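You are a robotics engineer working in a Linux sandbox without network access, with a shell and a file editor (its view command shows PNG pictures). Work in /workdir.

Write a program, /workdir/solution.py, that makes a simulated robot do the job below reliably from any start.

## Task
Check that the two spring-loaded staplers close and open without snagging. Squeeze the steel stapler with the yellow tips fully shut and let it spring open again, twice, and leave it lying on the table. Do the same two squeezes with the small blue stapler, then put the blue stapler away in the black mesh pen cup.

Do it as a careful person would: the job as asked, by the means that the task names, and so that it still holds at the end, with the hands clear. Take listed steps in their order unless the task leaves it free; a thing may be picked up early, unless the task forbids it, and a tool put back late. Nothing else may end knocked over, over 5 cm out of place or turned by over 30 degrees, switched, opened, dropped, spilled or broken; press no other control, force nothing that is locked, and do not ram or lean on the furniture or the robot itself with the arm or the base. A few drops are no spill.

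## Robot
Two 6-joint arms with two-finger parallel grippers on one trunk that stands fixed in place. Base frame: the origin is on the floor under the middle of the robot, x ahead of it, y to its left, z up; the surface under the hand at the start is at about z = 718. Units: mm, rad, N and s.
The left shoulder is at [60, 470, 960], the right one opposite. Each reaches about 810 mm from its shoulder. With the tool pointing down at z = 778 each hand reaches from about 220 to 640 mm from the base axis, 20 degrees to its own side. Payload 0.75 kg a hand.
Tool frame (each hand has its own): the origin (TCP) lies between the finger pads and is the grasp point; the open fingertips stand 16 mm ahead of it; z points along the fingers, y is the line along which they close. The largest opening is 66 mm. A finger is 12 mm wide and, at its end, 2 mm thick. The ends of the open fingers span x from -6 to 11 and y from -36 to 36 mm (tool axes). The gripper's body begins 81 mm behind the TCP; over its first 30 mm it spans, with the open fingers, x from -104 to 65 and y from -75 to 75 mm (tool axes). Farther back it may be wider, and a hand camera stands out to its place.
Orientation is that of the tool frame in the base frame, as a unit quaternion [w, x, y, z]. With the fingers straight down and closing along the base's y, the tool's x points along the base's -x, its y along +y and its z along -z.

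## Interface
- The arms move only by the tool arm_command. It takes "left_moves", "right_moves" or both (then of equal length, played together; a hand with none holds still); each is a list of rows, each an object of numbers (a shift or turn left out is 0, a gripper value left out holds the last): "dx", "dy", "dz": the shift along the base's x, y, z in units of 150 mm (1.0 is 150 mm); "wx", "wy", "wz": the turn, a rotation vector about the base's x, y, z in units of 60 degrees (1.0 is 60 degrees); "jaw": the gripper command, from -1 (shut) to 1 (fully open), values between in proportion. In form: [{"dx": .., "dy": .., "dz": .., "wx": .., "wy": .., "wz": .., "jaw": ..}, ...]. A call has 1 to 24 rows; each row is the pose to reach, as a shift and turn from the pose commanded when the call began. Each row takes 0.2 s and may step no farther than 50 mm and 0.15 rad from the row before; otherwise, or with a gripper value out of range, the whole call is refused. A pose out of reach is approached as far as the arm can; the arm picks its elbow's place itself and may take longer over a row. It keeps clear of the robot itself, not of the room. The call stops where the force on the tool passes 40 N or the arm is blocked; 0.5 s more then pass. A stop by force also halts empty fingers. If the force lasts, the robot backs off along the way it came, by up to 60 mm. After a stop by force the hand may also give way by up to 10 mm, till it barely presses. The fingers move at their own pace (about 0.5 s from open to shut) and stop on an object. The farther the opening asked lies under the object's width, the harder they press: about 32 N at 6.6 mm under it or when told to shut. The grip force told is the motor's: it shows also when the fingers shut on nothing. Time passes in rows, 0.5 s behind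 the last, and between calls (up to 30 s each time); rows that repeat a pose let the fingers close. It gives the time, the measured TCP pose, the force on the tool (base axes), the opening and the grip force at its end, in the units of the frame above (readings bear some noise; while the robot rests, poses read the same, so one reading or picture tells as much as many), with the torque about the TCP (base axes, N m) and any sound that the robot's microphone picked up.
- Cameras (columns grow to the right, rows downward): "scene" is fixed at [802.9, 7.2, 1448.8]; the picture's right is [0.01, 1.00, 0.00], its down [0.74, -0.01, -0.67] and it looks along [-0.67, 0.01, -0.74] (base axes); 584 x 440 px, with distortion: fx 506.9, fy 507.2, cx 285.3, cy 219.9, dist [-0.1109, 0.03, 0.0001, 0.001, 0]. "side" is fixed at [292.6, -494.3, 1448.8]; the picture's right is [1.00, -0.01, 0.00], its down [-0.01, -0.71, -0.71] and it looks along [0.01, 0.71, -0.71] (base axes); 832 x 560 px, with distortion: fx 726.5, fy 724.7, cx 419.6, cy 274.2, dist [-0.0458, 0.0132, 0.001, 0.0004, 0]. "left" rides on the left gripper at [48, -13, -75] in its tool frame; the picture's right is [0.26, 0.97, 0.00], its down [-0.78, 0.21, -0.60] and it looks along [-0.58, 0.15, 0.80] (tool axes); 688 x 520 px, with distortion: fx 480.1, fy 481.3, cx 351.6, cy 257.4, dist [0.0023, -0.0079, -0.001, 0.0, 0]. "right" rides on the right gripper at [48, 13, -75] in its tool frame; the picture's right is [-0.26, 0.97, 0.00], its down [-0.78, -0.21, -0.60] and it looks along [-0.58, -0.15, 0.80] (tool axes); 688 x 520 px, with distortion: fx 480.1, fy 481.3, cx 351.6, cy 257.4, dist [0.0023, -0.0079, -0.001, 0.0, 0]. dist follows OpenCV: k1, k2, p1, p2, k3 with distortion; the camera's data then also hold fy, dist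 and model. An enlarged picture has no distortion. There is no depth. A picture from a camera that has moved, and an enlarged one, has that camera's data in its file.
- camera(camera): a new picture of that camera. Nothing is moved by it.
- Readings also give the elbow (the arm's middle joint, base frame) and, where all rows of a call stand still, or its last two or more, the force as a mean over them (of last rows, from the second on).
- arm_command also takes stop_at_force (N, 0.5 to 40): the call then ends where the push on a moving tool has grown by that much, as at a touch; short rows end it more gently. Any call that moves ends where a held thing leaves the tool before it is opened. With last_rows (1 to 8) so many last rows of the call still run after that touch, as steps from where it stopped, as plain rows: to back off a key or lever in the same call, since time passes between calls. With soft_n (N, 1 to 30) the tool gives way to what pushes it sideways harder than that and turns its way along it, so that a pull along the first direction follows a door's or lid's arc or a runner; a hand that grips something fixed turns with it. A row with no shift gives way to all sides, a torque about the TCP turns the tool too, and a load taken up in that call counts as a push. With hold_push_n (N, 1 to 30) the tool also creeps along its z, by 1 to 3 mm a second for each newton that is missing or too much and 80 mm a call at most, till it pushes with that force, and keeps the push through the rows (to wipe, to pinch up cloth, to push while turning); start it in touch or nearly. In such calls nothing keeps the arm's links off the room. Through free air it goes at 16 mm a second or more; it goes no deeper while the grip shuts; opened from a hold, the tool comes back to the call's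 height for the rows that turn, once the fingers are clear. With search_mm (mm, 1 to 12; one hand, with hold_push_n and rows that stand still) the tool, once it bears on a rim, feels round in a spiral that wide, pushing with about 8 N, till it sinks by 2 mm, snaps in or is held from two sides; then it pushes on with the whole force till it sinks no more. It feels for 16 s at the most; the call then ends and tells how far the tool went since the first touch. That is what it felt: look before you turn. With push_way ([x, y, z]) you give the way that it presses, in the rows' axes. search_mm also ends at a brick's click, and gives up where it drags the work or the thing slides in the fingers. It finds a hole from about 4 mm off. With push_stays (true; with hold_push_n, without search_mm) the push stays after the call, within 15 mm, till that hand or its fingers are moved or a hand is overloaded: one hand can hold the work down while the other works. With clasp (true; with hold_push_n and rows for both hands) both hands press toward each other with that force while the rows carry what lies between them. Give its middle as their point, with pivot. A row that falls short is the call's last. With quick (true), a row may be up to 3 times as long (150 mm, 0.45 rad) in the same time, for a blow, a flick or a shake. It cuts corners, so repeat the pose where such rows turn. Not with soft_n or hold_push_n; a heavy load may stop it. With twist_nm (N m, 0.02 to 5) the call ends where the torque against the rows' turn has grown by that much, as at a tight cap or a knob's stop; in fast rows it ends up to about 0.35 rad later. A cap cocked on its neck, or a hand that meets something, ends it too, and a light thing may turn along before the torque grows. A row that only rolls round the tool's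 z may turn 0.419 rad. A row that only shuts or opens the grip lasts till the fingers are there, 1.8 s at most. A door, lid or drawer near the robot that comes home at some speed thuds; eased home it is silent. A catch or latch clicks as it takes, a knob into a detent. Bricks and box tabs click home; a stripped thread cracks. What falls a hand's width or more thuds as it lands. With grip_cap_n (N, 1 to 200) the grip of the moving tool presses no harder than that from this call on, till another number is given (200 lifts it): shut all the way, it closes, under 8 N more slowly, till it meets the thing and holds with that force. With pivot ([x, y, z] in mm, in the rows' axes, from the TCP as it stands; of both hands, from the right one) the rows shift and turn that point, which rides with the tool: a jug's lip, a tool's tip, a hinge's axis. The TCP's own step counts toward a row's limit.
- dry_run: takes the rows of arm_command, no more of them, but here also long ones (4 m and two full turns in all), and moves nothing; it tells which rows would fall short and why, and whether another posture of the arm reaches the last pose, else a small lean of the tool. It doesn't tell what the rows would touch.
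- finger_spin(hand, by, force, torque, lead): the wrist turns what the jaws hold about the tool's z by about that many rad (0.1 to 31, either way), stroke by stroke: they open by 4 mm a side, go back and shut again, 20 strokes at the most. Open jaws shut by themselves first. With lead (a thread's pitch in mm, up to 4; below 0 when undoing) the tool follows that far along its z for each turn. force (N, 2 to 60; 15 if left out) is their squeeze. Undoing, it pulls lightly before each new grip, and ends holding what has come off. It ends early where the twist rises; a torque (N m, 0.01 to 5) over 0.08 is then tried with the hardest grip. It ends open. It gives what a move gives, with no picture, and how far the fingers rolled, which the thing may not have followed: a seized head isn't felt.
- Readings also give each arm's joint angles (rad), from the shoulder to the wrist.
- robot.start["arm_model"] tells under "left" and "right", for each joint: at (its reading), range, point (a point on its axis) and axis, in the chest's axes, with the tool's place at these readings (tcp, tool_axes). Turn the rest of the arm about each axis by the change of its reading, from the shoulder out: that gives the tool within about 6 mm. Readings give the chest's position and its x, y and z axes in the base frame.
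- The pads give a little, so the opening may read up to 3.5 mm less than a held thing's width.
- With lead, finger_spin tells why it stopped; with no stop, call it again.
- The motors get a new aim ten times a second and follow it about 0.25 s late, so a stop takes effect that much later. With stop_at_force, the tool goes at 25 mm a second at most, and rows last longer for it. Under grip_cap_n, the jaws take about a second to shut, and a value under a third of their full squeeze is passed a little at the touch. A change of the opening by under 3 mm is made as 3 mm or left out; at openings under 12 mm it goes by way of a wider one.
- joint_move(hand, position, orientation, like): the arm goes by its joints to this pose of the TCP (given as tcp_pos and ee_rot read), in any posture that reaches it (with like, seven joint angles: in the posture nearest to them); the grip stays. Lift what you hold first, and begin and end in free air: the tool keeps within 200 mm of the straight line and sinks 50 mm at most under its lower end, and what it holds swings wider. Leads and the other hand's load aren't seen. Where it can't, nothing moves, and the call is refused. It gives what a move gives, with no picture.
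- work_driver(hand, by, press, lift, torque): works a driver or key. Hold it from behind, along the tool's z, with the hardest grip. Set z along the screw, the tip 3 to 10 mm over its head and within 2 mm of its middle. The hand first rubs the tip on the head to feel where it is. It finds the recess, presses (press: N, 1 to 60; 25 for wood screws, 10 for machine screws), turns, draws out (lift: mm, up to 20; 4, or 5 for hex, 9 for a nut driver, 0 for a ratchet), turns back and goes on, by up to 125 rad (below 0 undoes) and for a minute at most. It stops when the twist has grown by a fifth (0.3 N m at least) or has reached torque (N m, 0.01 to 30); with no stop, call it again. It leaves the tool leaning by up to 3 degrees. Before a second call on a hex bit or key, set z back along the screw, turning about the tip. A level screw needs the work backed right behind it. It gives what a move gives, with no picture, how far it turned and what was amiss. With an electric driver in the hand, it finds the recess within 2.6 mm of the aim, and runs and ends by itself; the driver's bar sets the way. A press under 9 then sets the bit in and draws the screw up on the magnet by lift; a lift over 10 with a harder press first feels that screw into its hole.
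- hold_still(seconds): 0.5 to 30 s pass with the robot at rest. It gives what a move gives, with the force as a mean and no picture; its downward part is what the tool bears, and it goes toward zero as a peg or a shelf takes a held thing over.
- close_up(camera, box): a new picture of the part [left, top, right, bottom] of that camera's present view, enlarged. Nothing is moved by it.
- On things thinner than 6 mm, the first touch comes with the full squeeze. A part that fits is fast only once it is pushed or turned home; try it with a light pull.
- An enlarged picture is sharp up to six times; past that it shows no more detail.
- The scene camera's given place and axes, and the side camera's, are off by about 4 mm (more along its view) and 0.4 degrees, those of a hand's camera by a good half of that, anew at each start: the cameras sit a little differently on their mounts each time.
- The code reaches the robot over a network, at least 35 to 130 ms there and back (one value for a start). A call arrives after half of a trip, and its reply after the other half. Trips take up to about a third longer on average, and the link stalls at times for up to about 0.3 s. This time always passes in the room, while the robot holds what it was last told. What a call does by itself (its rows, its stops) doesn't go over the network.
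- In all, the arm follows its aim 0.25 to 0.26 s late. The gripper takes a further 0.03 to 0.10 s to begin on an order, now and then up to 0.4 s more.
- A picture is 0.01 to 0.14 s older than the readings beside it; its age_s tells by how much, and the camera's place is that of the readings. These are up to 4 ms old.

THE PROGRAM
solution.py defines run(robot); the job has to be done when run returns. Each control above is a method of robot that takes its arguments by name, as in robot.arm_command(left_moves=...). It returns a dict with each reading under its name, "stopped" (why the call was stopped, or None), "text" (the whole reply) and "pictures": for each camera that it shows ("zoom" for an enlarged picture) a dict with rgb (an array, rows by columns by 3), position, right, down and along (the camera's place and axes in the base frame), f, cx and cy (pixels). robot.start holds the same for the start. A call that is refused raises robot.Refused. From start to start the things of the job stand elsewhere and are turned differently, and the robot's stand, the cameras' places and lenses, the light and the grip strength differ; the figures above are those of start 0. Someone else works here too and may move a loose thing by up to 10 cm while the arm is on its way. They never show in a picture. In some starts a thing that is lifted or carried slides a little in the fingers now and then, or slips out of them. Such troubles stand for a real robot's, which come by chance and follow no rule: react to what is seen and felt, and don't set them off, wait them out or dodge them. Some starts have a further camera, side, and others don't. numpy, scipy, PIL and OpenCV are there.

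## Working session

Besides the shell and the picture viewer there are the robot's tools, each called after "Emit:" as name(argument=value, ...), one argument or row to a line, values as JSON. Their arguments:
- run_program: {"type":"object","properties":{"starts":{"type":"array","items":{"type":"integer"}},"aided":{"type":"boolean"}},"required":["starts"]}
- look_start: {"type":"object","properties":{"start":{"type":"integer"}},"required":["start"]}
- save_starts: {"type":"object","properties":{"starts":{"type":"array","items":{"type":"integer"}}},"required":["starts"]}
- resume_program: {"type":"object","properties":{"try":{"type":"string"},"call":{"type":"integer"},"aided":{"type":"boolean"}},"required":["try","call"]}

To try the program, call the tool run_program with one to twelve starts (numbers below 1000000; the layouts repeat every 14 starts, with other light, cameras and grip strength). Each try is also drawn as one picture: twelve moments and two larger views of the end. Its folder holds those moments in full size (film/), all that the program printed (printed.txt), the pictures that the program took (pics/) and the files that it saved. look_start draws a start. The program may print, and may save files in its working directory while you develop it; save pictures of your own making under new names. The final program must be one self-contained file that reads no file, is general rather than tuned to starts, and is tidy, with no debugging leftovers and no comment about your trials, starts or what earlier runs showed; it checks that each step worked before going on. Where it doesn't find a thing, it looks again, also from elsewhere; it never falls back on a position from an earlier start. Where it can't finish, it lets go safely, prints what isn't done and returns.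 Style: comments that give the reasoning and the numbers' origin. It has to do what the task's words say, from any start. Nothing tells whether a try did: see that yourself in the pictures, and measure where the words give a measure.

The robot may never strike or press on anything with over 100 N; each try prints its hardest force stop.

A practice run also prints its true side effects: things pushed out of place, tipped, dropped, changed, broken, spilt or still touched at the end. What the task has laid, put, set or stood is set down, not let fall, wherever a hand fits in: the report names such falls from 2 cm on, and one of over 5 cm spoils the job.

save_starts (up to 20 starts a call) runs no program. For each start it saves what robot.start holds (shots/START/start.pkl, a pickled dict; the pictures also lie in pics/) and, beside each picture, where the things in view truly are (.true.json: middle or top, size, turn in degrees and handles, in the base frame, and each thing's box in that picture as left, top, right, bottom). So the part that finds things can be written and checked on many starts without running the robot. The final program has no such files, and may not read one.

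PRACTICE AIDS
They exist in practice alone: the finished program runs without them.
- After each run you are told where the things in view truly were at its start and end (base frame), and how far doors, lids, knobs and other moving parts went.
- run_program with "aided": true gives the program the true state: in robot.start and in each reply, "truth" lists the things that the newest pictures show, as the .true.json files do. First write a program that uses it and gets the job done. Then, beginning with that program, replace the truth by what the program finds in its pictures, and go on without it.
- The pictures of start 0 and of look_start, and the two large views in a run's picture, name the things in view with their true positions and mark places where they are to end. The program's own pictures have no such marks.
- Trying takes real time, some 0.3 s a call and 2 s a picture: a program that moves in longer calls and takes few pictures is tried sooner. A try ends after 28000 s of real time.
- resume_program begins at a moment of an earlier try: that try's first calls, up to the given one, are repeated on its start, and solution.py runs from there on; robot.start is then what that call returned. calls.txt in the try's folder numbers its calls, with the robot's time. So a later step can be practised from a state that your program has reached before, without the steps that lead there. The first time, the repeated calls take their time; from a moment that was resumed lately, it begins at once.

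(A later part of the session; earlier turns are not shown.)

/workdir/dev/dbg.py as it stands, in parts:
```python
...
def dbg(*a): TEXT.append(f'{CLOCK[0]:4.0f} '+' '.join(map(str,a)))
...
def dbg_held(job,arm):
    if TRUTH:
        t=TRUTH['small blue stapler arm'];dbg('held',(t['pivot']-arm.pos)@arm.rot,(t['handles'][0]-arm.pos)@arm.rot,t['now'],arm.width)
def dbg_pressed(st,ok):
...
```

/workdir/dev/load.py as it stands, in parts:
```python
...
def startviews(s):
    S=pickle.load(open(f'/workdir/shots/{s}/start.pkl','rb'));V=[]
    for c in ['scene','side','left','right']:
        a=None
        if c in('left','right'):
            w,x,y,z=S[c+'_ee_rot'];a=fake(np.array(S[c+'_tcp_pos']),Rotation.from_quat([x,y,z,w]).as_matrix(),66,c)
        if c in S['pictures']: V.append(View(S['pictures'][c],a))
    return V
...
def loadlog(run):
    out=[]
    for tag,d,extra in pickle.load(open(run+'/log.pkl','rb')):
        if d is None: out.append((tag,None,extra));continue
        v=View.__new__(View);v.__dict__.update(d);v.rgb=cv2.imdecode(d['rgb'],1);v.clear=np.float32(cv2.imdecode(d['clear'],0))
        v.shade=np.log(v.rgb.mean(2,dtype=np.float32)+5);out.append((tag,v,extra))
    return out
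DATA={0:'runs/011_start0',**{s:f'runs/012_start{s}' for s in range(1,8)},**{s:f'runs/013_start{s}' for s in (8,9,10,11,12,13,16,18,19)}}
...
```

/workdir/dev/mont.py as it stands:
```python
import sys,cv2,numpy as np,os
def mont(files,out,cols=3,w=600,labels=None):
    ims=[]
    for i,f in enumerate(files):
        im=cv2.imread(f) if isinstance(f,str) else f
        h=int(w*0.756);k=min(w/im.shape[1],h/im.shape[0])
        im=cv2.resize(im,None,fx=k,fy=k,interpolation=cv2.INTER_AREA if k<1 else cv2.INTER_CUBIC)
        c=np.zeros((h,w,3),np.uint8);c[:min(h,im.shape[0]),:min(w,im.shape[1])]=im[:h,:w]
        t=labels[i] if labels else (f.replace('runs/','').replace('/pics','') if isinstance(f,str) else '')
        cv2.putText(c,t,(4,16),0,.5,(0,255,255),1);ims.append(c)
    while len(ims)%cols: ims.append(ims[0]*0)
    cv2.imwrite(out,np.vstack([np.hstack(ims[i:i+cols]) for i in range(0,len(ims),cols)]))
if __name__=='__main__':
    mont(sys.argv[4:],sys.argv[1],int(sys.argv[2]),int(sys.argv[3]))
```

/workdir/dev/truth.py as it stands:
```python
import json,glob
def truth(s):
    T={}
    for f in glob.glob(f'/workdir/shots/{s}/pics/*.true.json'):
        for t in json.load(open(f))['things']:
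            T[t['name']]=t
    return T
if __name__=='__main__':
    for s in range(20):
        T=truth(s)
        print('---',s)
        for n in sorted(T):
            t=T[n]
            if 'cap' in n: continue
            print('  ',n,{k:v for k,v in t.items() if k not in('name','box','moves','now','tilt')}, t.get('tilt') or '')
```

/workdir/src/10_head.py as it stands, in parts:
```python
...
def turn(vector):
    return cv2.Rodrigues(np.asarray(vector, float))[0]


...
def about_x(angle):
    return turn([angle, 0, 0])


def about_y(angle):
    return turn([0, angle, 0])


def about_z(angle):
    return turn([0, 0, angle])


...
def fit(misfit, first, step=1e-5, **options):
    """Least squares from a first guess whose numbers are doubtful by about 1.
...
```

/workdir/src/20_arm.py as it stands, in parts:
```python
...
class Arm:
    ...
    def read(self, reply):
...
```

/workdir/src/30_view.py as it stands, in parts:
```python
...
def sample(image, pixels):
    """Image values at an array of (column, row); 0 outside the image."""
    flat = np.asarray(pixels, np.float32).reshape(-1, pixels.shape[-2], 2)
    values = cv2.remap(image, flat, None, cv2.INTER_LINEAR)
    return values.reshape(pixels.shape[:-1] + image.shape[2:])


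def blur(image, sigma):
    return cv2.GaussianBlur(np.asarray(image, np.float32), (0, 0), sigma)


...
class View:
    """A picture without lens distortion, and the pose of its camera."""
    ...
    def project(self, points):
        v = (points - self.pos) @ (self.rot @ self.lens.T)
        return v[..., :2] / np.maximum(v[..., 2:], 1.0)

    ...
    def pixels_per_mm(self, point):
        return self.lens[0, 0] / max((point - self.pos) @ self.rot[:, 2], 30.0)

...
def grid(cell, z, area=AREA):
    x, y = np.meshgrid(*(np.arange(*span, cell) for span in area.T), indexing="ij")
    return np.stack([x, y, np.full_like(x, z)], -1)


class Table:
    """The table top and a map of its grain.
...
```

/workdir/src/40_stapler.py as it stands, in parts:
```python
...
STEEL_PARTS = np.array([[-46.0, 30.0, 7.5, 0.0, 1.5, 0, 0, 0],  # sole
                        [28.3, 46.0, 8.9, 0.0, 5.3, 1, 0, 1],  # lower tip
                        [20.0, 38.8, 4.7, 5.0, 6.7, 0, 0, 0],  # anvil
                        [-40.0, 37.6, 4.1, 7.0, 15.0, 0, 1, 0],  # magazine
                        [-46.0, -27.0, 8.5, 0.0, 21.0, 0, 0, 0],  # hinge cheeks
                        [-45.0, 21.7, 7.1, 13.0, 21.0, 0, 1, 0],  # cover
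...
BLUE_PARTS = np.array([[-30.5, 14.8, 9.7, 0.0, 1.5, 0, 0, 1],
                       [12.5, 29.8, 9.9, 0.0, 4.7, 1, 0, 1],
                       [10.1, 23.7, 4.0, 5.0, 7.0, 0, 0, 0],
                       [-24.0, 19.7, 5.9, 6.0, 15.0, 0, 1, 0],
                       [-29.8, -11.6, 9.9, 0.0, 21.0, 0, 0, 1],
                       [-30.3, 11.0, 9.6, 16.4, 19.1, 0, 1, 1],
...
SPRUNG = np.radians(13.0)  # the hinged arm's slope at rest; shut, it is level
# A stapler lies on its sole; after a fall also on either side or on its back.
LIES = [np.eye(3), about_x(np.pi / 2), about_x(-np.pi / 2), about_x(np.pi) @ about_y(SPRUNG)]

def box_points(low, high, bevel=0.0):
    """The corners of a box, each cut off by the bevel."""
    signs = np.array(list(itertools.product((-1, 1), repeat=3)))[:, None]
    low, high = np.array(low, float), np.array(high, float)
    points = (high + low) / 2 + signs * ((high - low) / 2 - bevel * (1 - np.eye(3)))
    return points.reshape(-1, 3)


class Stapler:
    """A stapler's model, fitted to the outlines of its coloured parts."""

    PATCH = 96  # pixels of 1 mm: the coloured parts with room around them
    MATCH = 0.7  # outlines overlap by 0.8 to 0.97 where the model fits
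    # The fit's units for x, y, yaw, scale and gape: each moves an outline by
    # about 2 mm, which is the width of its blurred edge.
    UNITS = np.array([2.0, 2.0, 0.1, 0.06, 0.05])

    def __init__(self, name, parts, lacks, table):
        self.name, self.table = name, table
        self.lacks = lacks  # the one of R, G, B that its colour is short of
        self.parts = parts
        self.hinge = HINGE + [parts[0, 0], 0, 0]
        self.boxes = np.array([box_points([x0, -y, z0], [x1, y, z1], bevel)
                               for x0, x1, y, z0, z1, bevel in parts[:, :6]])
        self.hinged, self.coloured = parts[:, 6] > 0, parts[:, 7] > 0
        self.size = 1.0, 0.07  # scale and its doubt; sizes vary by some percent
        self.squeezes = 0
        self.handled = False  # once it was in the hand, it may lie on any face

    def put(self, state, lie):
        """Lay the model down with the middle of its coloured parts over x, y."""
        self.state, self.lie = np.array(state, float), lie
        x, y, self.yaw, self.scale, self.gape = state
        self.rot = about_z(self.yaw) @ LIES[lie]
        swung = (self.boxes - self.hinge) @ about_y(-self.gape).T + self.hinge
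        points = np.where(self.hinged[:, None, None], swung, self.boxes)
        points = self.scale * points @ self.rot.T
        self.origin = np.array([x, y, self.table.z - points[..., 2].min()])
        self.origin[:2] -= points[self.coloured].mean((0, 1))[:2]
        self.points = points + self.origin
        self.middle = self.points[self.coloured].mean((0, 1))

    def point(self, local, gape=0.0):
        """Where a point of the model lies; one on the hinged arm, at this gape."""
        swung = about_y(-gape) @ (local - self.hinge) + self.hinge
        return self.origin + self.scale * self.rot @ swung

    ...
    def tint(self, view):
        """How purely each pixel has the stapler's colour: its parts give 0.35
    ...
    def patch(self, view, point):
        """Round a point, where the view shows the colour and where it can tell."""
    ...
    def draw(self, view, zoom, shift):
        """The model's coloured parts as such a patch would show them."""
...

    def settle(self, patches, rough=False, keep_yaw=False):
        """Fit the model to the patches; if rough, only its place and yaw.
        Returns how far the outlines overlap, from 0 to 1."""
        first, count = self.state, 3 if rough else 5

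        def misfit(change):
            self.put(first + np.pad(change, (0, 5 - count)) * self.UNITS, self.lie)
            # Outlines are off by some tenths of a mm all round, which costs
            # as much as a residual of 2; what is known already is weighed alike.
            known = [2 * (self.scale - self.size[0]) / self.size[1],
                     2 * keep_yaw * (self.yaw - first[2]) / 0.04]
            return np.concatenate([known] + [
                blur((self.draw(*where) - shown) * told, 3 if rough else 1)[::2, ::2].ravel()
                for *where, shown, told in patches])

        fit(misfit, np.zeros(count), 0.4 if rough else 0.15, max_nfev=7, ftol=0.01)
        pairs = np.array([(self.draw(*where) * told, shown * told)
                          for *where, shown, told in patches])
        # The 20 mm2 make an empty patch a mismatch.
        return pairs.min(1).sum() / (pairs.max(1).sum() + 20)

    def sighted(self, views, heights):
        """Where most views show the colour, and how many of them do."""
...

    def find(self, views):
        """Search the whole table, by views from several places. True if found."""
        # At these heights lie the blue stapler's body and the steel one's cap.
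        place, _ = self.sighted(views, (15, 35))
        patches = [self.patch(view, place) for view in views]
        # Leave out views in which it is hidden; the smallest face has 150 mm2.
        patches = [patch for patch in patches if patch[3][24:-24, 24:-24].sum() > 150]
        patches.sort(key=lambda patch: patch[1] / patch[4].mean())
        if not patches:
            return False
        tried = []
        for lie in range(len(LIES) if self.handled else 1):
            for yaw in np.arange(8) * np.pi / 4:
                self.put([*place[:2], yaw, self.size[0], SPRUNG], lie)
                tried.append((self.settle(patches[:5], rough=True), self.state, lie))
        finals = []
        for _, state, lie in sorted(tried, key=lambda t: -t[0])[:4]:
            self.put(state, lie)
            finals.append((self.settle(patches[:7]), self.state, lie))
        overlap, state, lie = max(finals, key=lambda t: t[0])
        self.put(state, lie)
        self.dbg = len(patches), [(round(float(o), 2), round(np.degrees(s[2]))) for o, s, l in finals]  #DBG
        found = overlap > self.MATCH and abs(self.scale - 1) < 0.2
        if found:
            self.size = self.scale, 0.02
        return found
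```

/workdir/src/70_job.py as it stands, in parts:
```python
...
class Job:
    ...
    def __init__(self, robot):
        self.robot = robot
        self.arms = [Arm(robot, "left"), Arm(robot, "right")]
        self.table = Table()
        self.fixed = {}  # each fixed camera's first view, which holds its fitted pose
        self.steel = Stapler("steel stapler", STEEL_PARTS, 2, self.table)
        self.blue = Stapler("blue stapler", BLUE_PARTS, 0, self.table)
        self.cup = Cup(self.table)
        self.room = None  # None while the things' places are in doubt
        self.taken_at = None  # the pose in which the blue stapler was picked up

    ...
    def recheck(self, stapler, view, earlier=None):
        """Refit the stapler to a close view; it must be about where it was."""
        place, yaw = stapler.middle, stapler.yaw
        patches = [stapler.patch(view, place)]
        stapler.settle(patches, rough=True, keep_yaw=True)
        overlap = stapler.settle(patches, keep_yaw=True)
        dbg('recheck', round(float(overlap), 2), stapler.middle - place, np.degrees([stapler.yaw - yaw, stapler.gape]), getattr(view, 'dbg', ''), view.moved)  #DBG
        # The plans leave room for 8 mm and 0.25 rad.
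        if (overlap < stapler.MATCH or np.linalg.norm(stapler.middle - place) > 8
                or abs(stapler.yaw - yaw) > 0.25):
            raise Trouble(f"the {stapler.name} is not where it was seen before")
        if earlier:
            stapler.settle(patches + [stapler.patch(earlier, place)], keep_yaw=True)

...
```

```bash
cd /workdir && cp -r src /tmp/src_018 && cat > /tmp/ed.py <<'E'
def sub(f,a,b):
    s=open('/workdir/'+f).read();assert s.count(a)==1,(f,a,s.count(a));open('/workdir/'+f,'w').write(s.replace(a,b))
def between(f,a,z,b):
    s=open('/workdir/'+f).read();assert s.count(a)==1,(f,a,s.count(a));i=s.index(a);j=s.index(z,i) if z else len(s);open('/workdir/'+f,'w').write(s[:i]+b+s[j:])
E
cp /tmp/ed.py dev/ed.py; cat > /tmp/e.py <<'E'
exec(open('dev/ed.py').read())
f='src/40_stapler.py'
between(f,"# A stapler lies on its sole;","def box_points",'''# A stapler lies on its sole. After a fall it may lie on either side or on its
# back, or stand on its rear end or on its two tips.
LIES = [np.eye(3), about_x(np.pi / 2), about_x(-np.pi / 2), about_x(np.pi) @ about_y(SPRUNG),
        about_y(-np.pi / 2), about_y((np.pi + SPRUNG) / 2)]


''')
between(f,"    MATCH = 0.7","    def __init__",'''    MATCH = 0.6  # outlines overlap by 0.75 or more where the model fits
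    # The fit's units for x, y, yaw; scale, gape; roll, pitch, lift. Each moves
    # an outline by about 2 mm, which is the width of its blurred edge.
    UNITS = np.array([2.0, 2.0, 0.1, 0.06, 0.05, 0.1, 0.1, 2.0])
    PLACE, SHAPE, TILT = 3, 5, 8  # how many of them a fit may change

''')
sub(f,'''        x, y, self.yaw, self.scale, self.gape = state
        self.rot = about_z(self.yaw) @ LIES[lie]
''','''        x, y, self.yaw, self.scale, self.gape, roll, pitch, lift = state
        self.rot = about_z(self.yaw) @ turn([roll, pitch, 0]) @ LIES[lie]
''')
sub(f,"self.table.z - points[..., 2].min()])","self.table.z + lift - points[..., 2].min()])")
between(f,"    def settle(","        pairs = np.array",'''    def settle(self, patches, count, keep_yaw=False):
        """Fit the first count numbers of the model's state to the patches.
        Returns how far the outlines overlap, from 0 to 1."""
        first = self.state
        width = 3 if count == self.PLACE else 1  # a wide blur pulls from farther off

        def misfit(change):
            self.put(first + np.pad(change, (0, self.TILT - count)) * self.UNITS, self.lie)
            # Outlines are off by some tenths of a mm all round, which costs
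            # as much as a residual of 2; what is known already is weighed alike.
            known = [2 * (self.scale - self.size[0]) / self.size[1],
                     2 * keep_yaw * (self.yaw - first[2]) / 0.04,
                     2 * self.handled * (self.gape - SPRUNG) / 0.04]
            return np.concatenate([known] + [
                blur((self.draw(*where) - shown) * told, width)[::2, ::2].ravel()
                for *where, shown, told in patches])

        fit(misfit, np.zeros(count), 0.14 * width, max_nfev=count + 4, ftol=0.01)
''')
between(f,"    def find(self, views):",None,'''    def patches(self, views, point):
        """The seven sharpest and least hidden patches round a point."""
        patches = [self.patch(view, point) for view in views]
        # The stapler's smallest face has 150 mm2.
        patches = [patch for patch in patches if patch[3][24:-24, 24:-24].sum() > 150]
        return sorted(patches, key=lambda patch: patch[1] / patch[4].mean())[:7]

    def best_of(self, guesses, patches, count, most):
        """Fit from each guess; keep the best, and return the best few."""
        fits = []
        for _, state, lie in guesses:
            self.put(state, lie)
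            fits.append((self.settle(patches, count), self.state, lie))
        fits.sort(key=lambda found: -found[0])
        self.put(*fits[0][1:])
        return fits[:most]

    def find(self, views):
        """Search the whole table, by views from several places. True if found."""
        # At these heights lie the blue stapler's body and the steel one's cap.
        place, _ = self.sighted(views, (15, 35))
        patches = self.patches(views, place)
        if not patches:
            return False
        lies = range(len(LIES) if self.handled else 1)
        fits = [(0, [*place[:2], yaw, self.size[0], SPRUNG, 0, 0, 0], lie)
                for lie in lies for yaw in np.arange(8) * np.pi / 4]
        fits = self.best_of(fits, patches[:5], self.PLACE, 3 + len(lies))
        patches = self.patches(views, self.middle) or patches
        fits = self.best_of(fits, patches, self.SHAPE, 6)
        best = fits[0]
        if self.handled:
            # It may lean or lie on something. Three more numbers always fit a
            # little better, so they have to gain 3 %.
            tilted = self.best_of(fits, patches, self.TILT, 1)[0]
            best = tilted if tilted[0] > best[0] + 0.03 else best
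            fits.append(tilted)  #DBG
        self.put(*best[1:])
        self.dbg = len(patches), [(round(float(o), 2), round(np.degrees(s[2])), l) for o, s, l in fits]  #DBG
        found = best[0] > self.MATCH and abs(self.scale - 1) < 0.2
        if found:
            self.size = self.scale, 0.02
        return found


''')
f='src/70_job.py'
sub(f,"stapler.settle(patches, rough=True, keep_yaw=True)","stapler.settle(patches, stapler.PLACE, keep_yaw=True)")
sub(f,"stapler.settle(patches, keep_yaw=True)","stapler.settle(patches, stapler.SHAPE, keep_yaw=True)")
sub(f,"            stapler.settle(patches + [stapler.patch(earlier, place)], keep_yaw=True)","            patches.append(stapler.patch(earlier, place))\n            stapler.settle(patches, stapler.SHAPE, keep_yaw=True)")
E
python3 /tmp/e.py; cat > /tmp/a.py <<'E'
exec(open('dev/load.py').read())
L=loadlog('runs/018_start1')
VV=[v for t,v,e in L if t=='survey'];z=[e for t,v,e in L if t=='z'][0]
tb=Table();tb.z=z;bl=Stapler('blue',BLUE_PARTS,0,tb)
for k in range(3):
    V=VV[12*k:12*k+12];t0=time.time();print(bl.find(V),bl.dbg,bl.point([0,0,10.5]),bl.lie,bl.scale,np.degrees(bl.state[4:7]),bl.state[7],time.time()-t0);bl.handled=True
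for s in DATA:
    L=loadlog(DATA[s]);z=[e for t,v,e in L if t=='z'][0];V=[v for t,v,e in L if t in('fixed','survey')]
    tb=Table();tb.z=z;st=Stapler('steel',STEEL_PARTS,2,tb);bl=Stapler('blue',BLUE_PARTS,0,tb)
    st.find(V);bl.find(V);a=bl.dbg[1][0];bl.handled=True;bl.find(V);print(s,st.dbg[1][0],a,bl.dbg[1][0],[d for d in bl.dbg[1] if d[2]][:1],bl.dbg[1][-1])
E
python3 /tmp/a.py
```

```text
True (7, [(0.9, 214, 0), (0.9, 214, 0), (0.8, 34, 0), (0.8, 34, 0)]) [ 529.2 -109.7  722.8] 0 0.963443362130448 [12.9  0.   0. ] 0.0 0.7146339416503906
True (7, [(0.73, 34, 4), (0.73, 35, 4), (0.61, 213, 4), (0.61, 211, 4), (0.57, 78, 4), (0.51, 28, 5), (0.73, 35, 4)]) [ 603.5 -179.4  742.3] 4 0.9565052680360355 [11.7  0.   0. ] 0.0 3.1257927417755127
True (7, [(0.74, 35, 4), (0.74, 34, 4), (0.63, 211, 4), (0.62, 210, 4), (0.59, 70, 4), (0.54, 28, 5), (0.74, 34, 4)]) [ 603.4 -179.5  742.3] 4 0.9553667382028856 [11.4  0.   0. ] 0.0 3.5749244689941406
0 (0.86, 276, 0) (0.9, 305, 0) (0.9, 305, 0) [(0.82, -55, 3)] (0.9, 305, 0)
1 (0.79, 275, 0) (0.9, 214, 0) (0.9, 214, 0) [(0.85, 214, 3)] (0.9, 214, 0)
2 (0.86, 263, 0) (0.89, 28, 0) (0.89, 28, 0) [(0.8, 28, 3)] (0.89, 28, 0)
3 (0.84, 262, 0) (0.89, 61, 0) (0.89, 61, 0) [(0.8, 61, 3)] (0.89, 61, 0)
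4 (0.9, 267, 0) (0.91, 158, 0) (0.91, 158, 0) [(0.83, 158, 3)] (0.92, 158, 0)
5 (0.86, 269, 0) (0.92, 264, 0) (0.92, 264, 0) [(0.84, 263, 3)] (0.92, 263, 0)
6 (0.86, 273, 0) (0.93, -7, 0) (0.93, -7, 0) [(0.82, 354, 3)] (0.94, -7, 0)
7 (0.83, 273, 0) (0.87, 335, 0) (0.87, 335, 0) [(0.78, -25, 3)] (0.88, 335, 0)
8 (0.83, 267, 0) (0.91, 197, 0) (0.91, 197, 0) [(0.84, 196, 3)] (0.92, 196, 0)
9 (0.86, 266, 0) (0.9, 327, 0) (0.9, -33, 0) [(0.8, 327, 3)] (0.91, 327, 0)
10 (0.85, 272, 0) (0.94, 47, 0) (0.94, 47, 0) [(0.85, 47, 3)] (0.94, 47, 0)
11 (0.86, 264, 0) (0.91, 192, 0) (0.91, 192, 0) [(0.8, 192, 3)] (0.91, 192, 0)
12 (0.85, 271, 0) (0.91, 295, 0) (0.91, 295, 0) [(0.84, 295, 3)] (0.92, 295, 0)
13 (0.84, 269, 0) (0.93, 34, 0) (0.93, 394, 0) [(0.79, 35, 3)] (0.93, 34, 0)
16 (0.85, 263, 0) (0.88, 28, 0) (0.88, 28, 0) [(0.8, 28, 3)] (0.88, 28, 0)
18 (0.87, 267, 0) (0.93, 158, 0) (0.93, 158, 0) [(0.83, 158, 3)] (0.93, 158, 0)
19 (0.87, 269, 0) (0.92, 263, 0) (0.92, 263, 0) [(0.84, 263, 3)] (0.92, 263, 0)
```

```bash
cd /workdir && cat >> dev/load.py <<'E'
def overlay(st,P):
    out=[]
    for v,zoom,shift,shown,told in P:
        im=cv2.warpAffine(v.rgb[...,::-1],3*np.c_[zoom*np.eye(2),shift],(288,288),flags=cv2.INTER_CUBIC)
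        d=st.draw(v,zoom,shift);o=np.uint8(255*np.dstack([0.5*~told,shown,d]))
        out.append(np.hstack([im,cv2.resize(o,(288,288))]))
    return out
def sheet(ims,cols,f='/tmp/m.png'):
    ims=list(ims)
    while len(ims)%cols: ims.append(ims[0]*0)
    cv2.imwrite(f,np.vstack([np.hstack(ims[i:i+cols]) for i in range(0,len(ims),cols)]))
E
cat > /tmp/a.py <<'E'
exec(open('dev/load.py').read())
L=loadlog('runs/018_start1')
VV=[v for t,v,e in L if t=='survey'];z=[e for t,v,e in L if t=='z'][0]
tb=Table();tb.z=z;bl=Stapler('blue',BLUE_PARTS,0,tb);st=Stapler('steel',STEEL_PARTS,2,tb)
bl.find(VV[:12]);bl.handled=True;V=VV[12:24];bl.find(V);st.find(V)
sheet(overlay(bl,bl.patches(V,bl.middle))[:6]+overlay(st,st.patches(V,st.middle))[:6],3)
E
python3 /tmp/a.py
```

```text
(no output)
```

View /tmp/m.png

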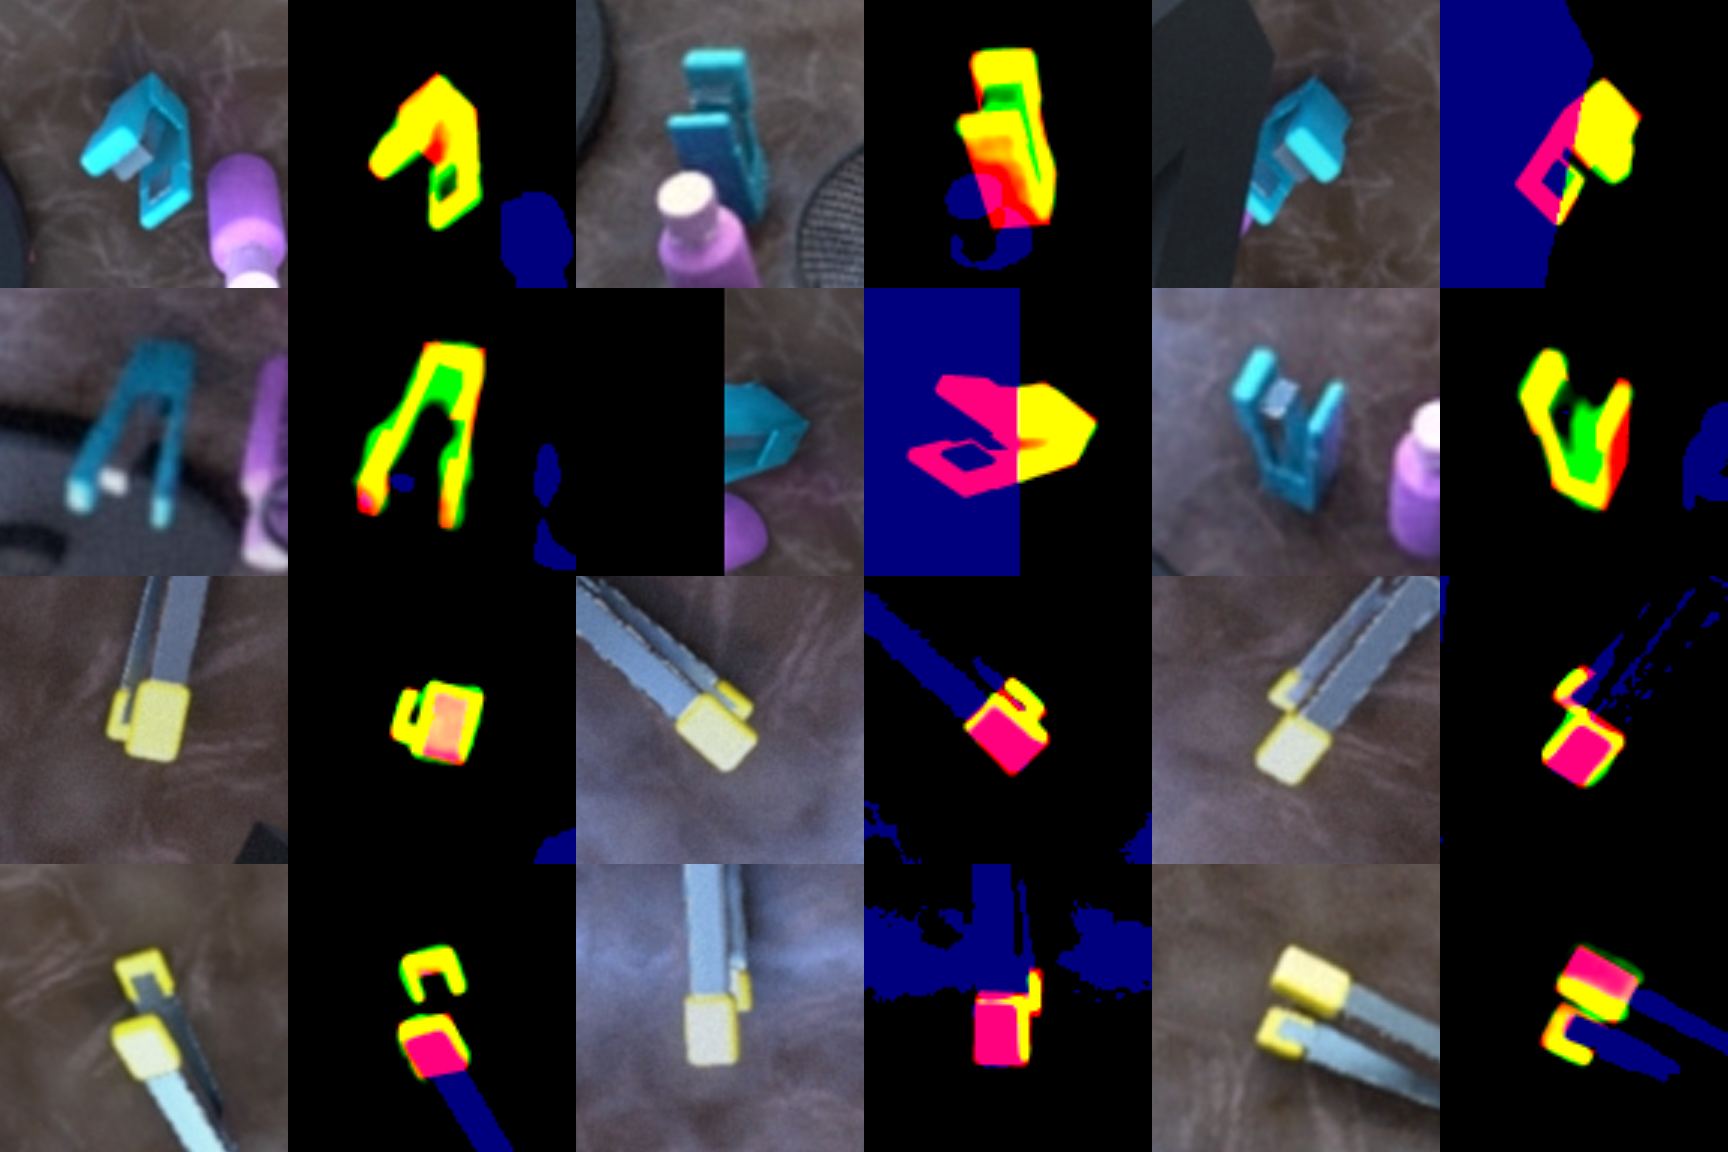

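```bash
cd /workdir && cat > /tmp/a.py <<'E'
exec(open('dev/load.py').read())
import json
tb=Table();bl=Stapler('blue',BLUE_PARTS,0,tb);st=Stapler('steel',STEEL_PARTS,2,tb)
R={'steel stapler':[],'small blue stapler':[]}
for s in list(range(20))+list(range(1000,1060)):
    S=pickle.load(open(f'shots/{s}/start.pkl','rb'))
    for c,p in S['pictures'].items():
        v=View({k:x for k,x in p.items() if k!='dist'})
        T={t['name']:t for t in json.load(open(f'shots/{s}/pics/000_{c}.true.json'))['things']}
        for n,o in (('steel stapler',st),('small blue stapler',bl)):
            if n in T and n+' arm' in T:
                b=np.array([T[n]['box'],T[n+' arm']['box']],int);l,t=np.maximum(b.min(0)[:2]-2,0);r,d=b.max(0)[2:]+2
                k=v.pixels_per_mm(np.array(T[n]['centre']));ti=np.sort(o.tint(v)[t:d,l:r],None)[::-1]
                cx,cy=(l+r)/2,(t+d)/2;z=200/(130*k)
                R[n].append((ti[min(len(ti)-1,int(150*k*k))],s,c,cv2.warpAffine(v.rgb[...,::-1],np.array([[z,0,100-z*cx],[0,z,100-z*cy]]),(200,200),flags=cv2.INTER_CUBIC)))
ims=[]
for n,r in R.items():
    r.sort(key=lambda a:a[0]);print(n,len(r),np.round(np.percentile([a[0] for a in r],[1,5,10,25,50,75,95])*100))
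    r=[a for a in r if a[0]>0.1]
    for a in r[:16]:
        im=a[3].copy();cv2.putText(im,f'{a[1]} {a[2]} {a[0]:.2f}',(3,14),0,.45,(0,255,255));ims.append(im)
sheet(ims,8)
E
python3 /tmp/a.py
```

```text
Traceback (most recent call last):
  File "/tmp/a.py", line 12, in <module>
    b=np.array([T[n]['box'],T[n+' arm']['box']],int);l,t=np.maximum(b.min(0)[:2]-2,0);r,d=b.max(0)[2:]+2
                ~~~~^^^^^^^
KeyError: 'box'
```

View /tmp/m.png

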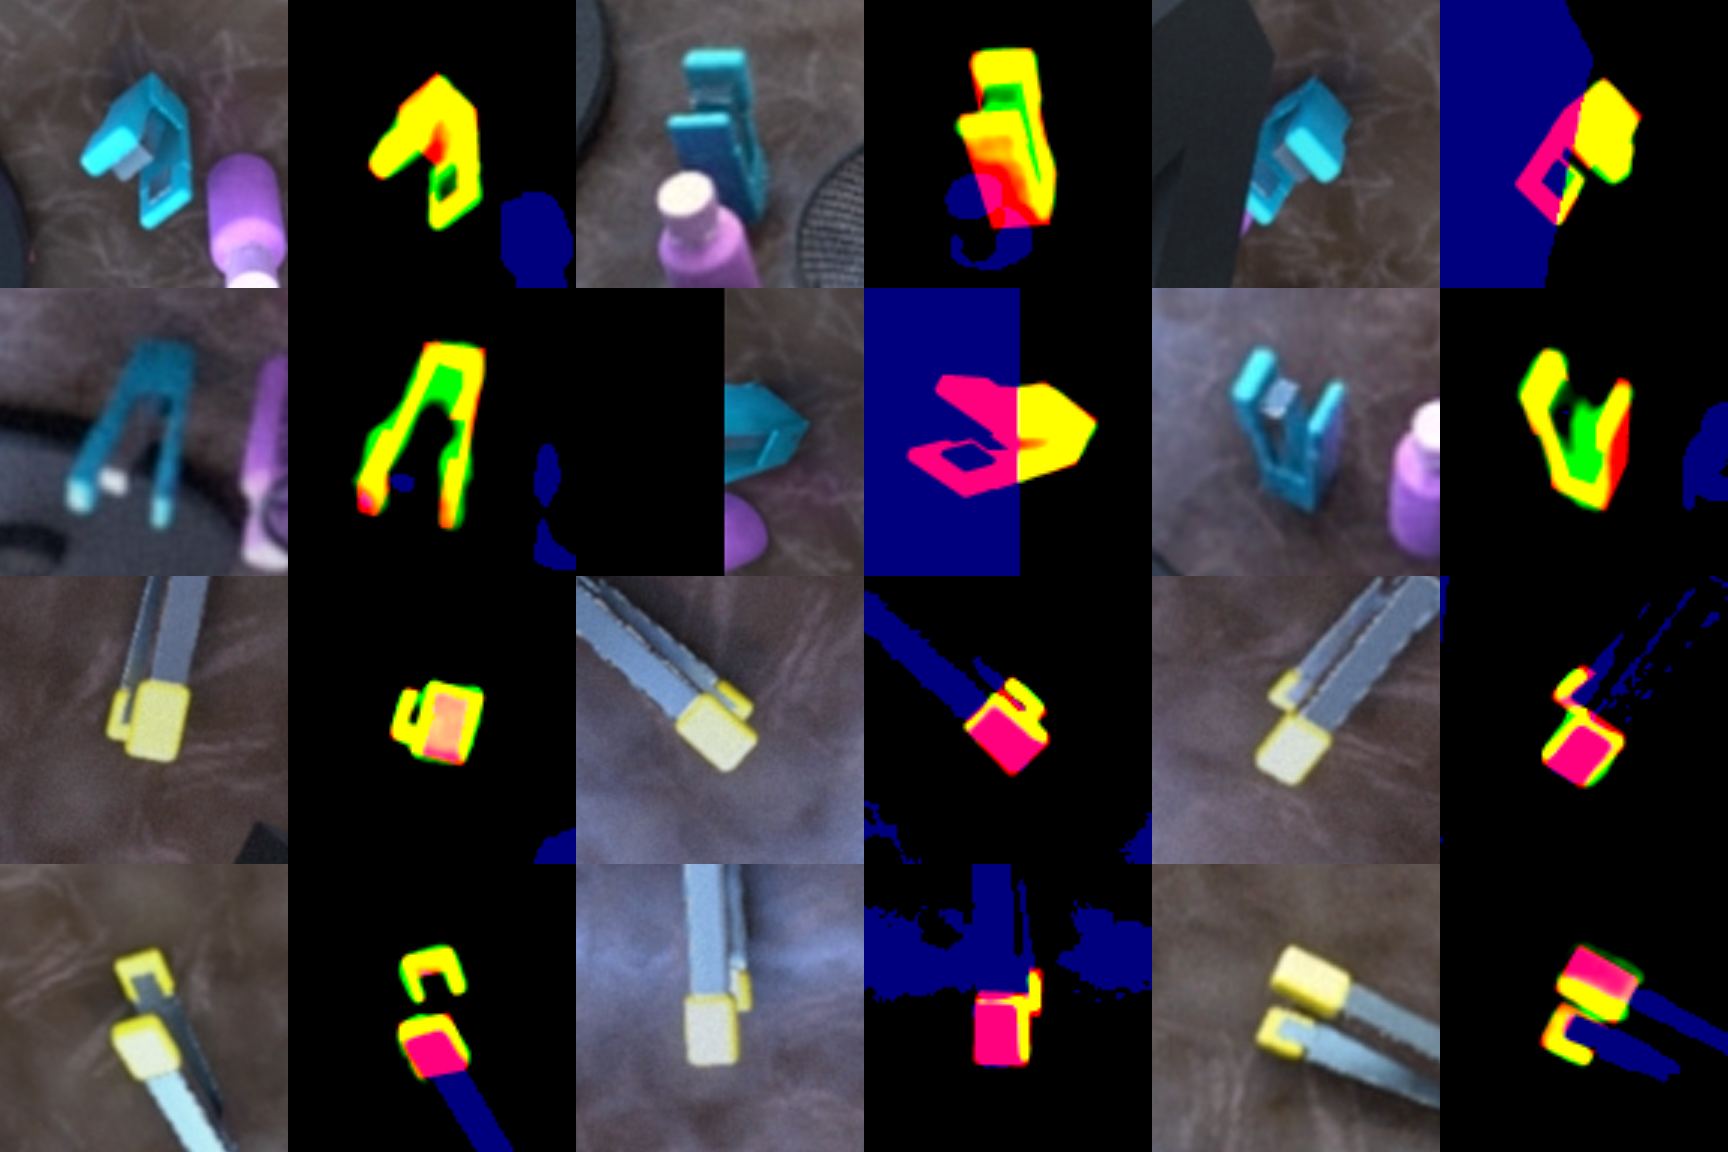

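```bash
cd /workdir && sed -i "s/if n in T and n+' arm' in T:/if 'box' in T.get(n,{}) and 'box' in T.get(n+' arm',{}):/" /tmp/a.py && python3 /tmp/a.py
```

```text
Traceback (most recent call last):
  File "/tmp/a.py", line 15, in <module>
    R[n].append((ti[min(len(ti)-1,int(150*k*k))],s,c,cv2.warpAffine(v.rgb[...,::-1],np.array([[z,0,100-z*cx],[0,z,100-z*cy]]),(200,200),flags=cv2.INTER_CUBIC)))
                 ~~^^^^^^^^^^^^^^^^^^^^^^^^^^^^^
IndexError: index -1 is out of bounds for axis 0 with size 0
```

```bash
cd /workdir && sed -i "s/^                cx,cy=/                if len(ti)<600*k*k or b.min()<1 or r>=v.rgb.shape[1] or d>=v.rgb.shape[0]: continue\n                cx,cy=/" /tmp/a.py && python3 /tmp/a.py
```

```text
steel stapler 225 [37. 42. 46. 51. 56. 62. 71.]
small blue stapler 187 [38. 41. 42. 48. 54. 61. 69.]
```

View /tmp/m.png

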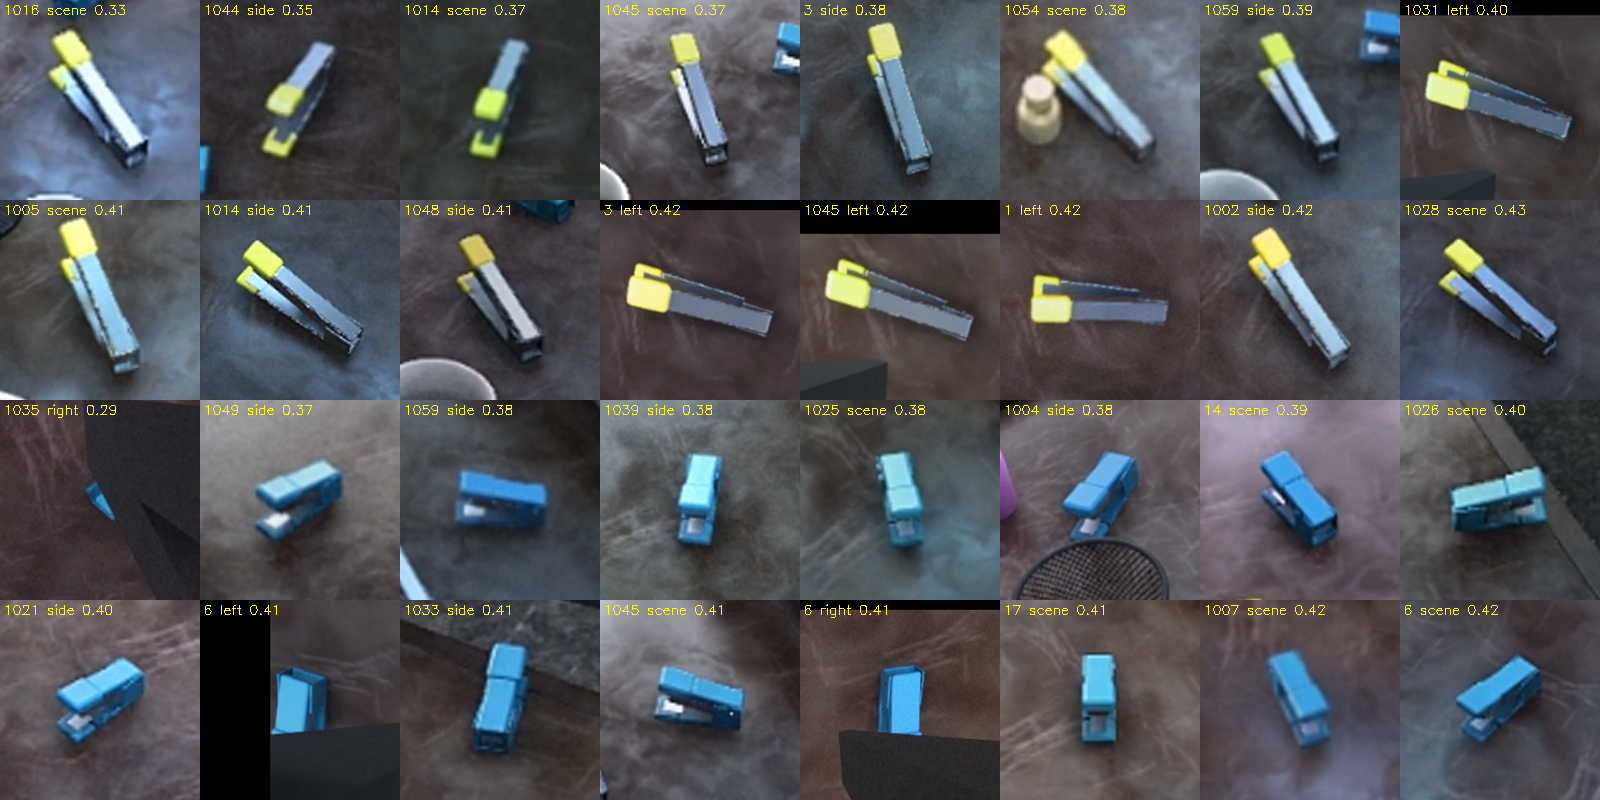

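```bash
cd /workdir && cat > /tmp/a.py <<'E'
exec(open('dev/load.py').read())
import json
tb=Table();bl=Stapler('blue',BLUE_PARTS,0,tb);st=Stapler('steel',STEEL_PARTS,2,tb)
R={'steel stapler':[],'small blue stapler':[]}
for s in list(range(20))+list(range(1000,1060)):
    S=pickle.load(open(f'shots/{s}/start.pkl','rb'));T=truth(s)
    for c,p in S['pictures'].items():
        v=View(p)
        for n,o in (('steel stapler',st),('small blue stapler',bl)):
            G=grid(4.,T[n]['centre'][2]+10);px=v.project(G);ti=ndimage.gaussian_filter(np.maximum(sample(o.tint(v),px),0),1)
            own=np.linalg.norm(G-T[n]['centre'],axis=2)<(80 if c in('scene','side') else 110)
            ov=ti[own].max();ti[own]=0;i=np.unravel_index(ti.argmax(),ti.shape);cx,cy=px[i];z=200/(200*v.pixels_per_mm(G[i]))
            R[n].append((ti[i],s,c,cv2.warpAffine(v.rgb[...,::-1],np.array([[z,0,100-z*cx],[0,z,100-z*cy]]),(200,200),flags=cv2.INTER_CUBIC),ov,G[i][:2]))
ims=[]
for n,r0 in R.items():
  for cams in (('scene','side'),('left','right')):
    r=[a for a in r0 if a[2] in cams]
    r.sort(key=lambda a:-a[0]);print(n,cams,np.round(np.percentile([a[0] for a in r],[50,75,90,95,99])*100))
    for a in r[:8]:
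        im=a[3].copy();cv2.putText(im,f'{a[1]} {a[2]} {a[0]:.2f} {a[4]:.2f}',(3,14),0,.45,(0,255,255));cv2.putText(im,str(a[5]),(3,194),0,.45,(0,255,255));ims.append(im)
sheet(ims,8)
E
python3 /tmp/a.py
```

```text
steel stapler ('scene', 'side') [14. 17. 22. 25. 33.]
steel stapler ('left', 'right') [12. 15. 18. 21. 28.]
small blue stapler ('scene', 'side') [15. 18. 21. 23. 25.]
small blue stapler ('left', 'right') [ 9. 12. 14. 16. 18.]
```

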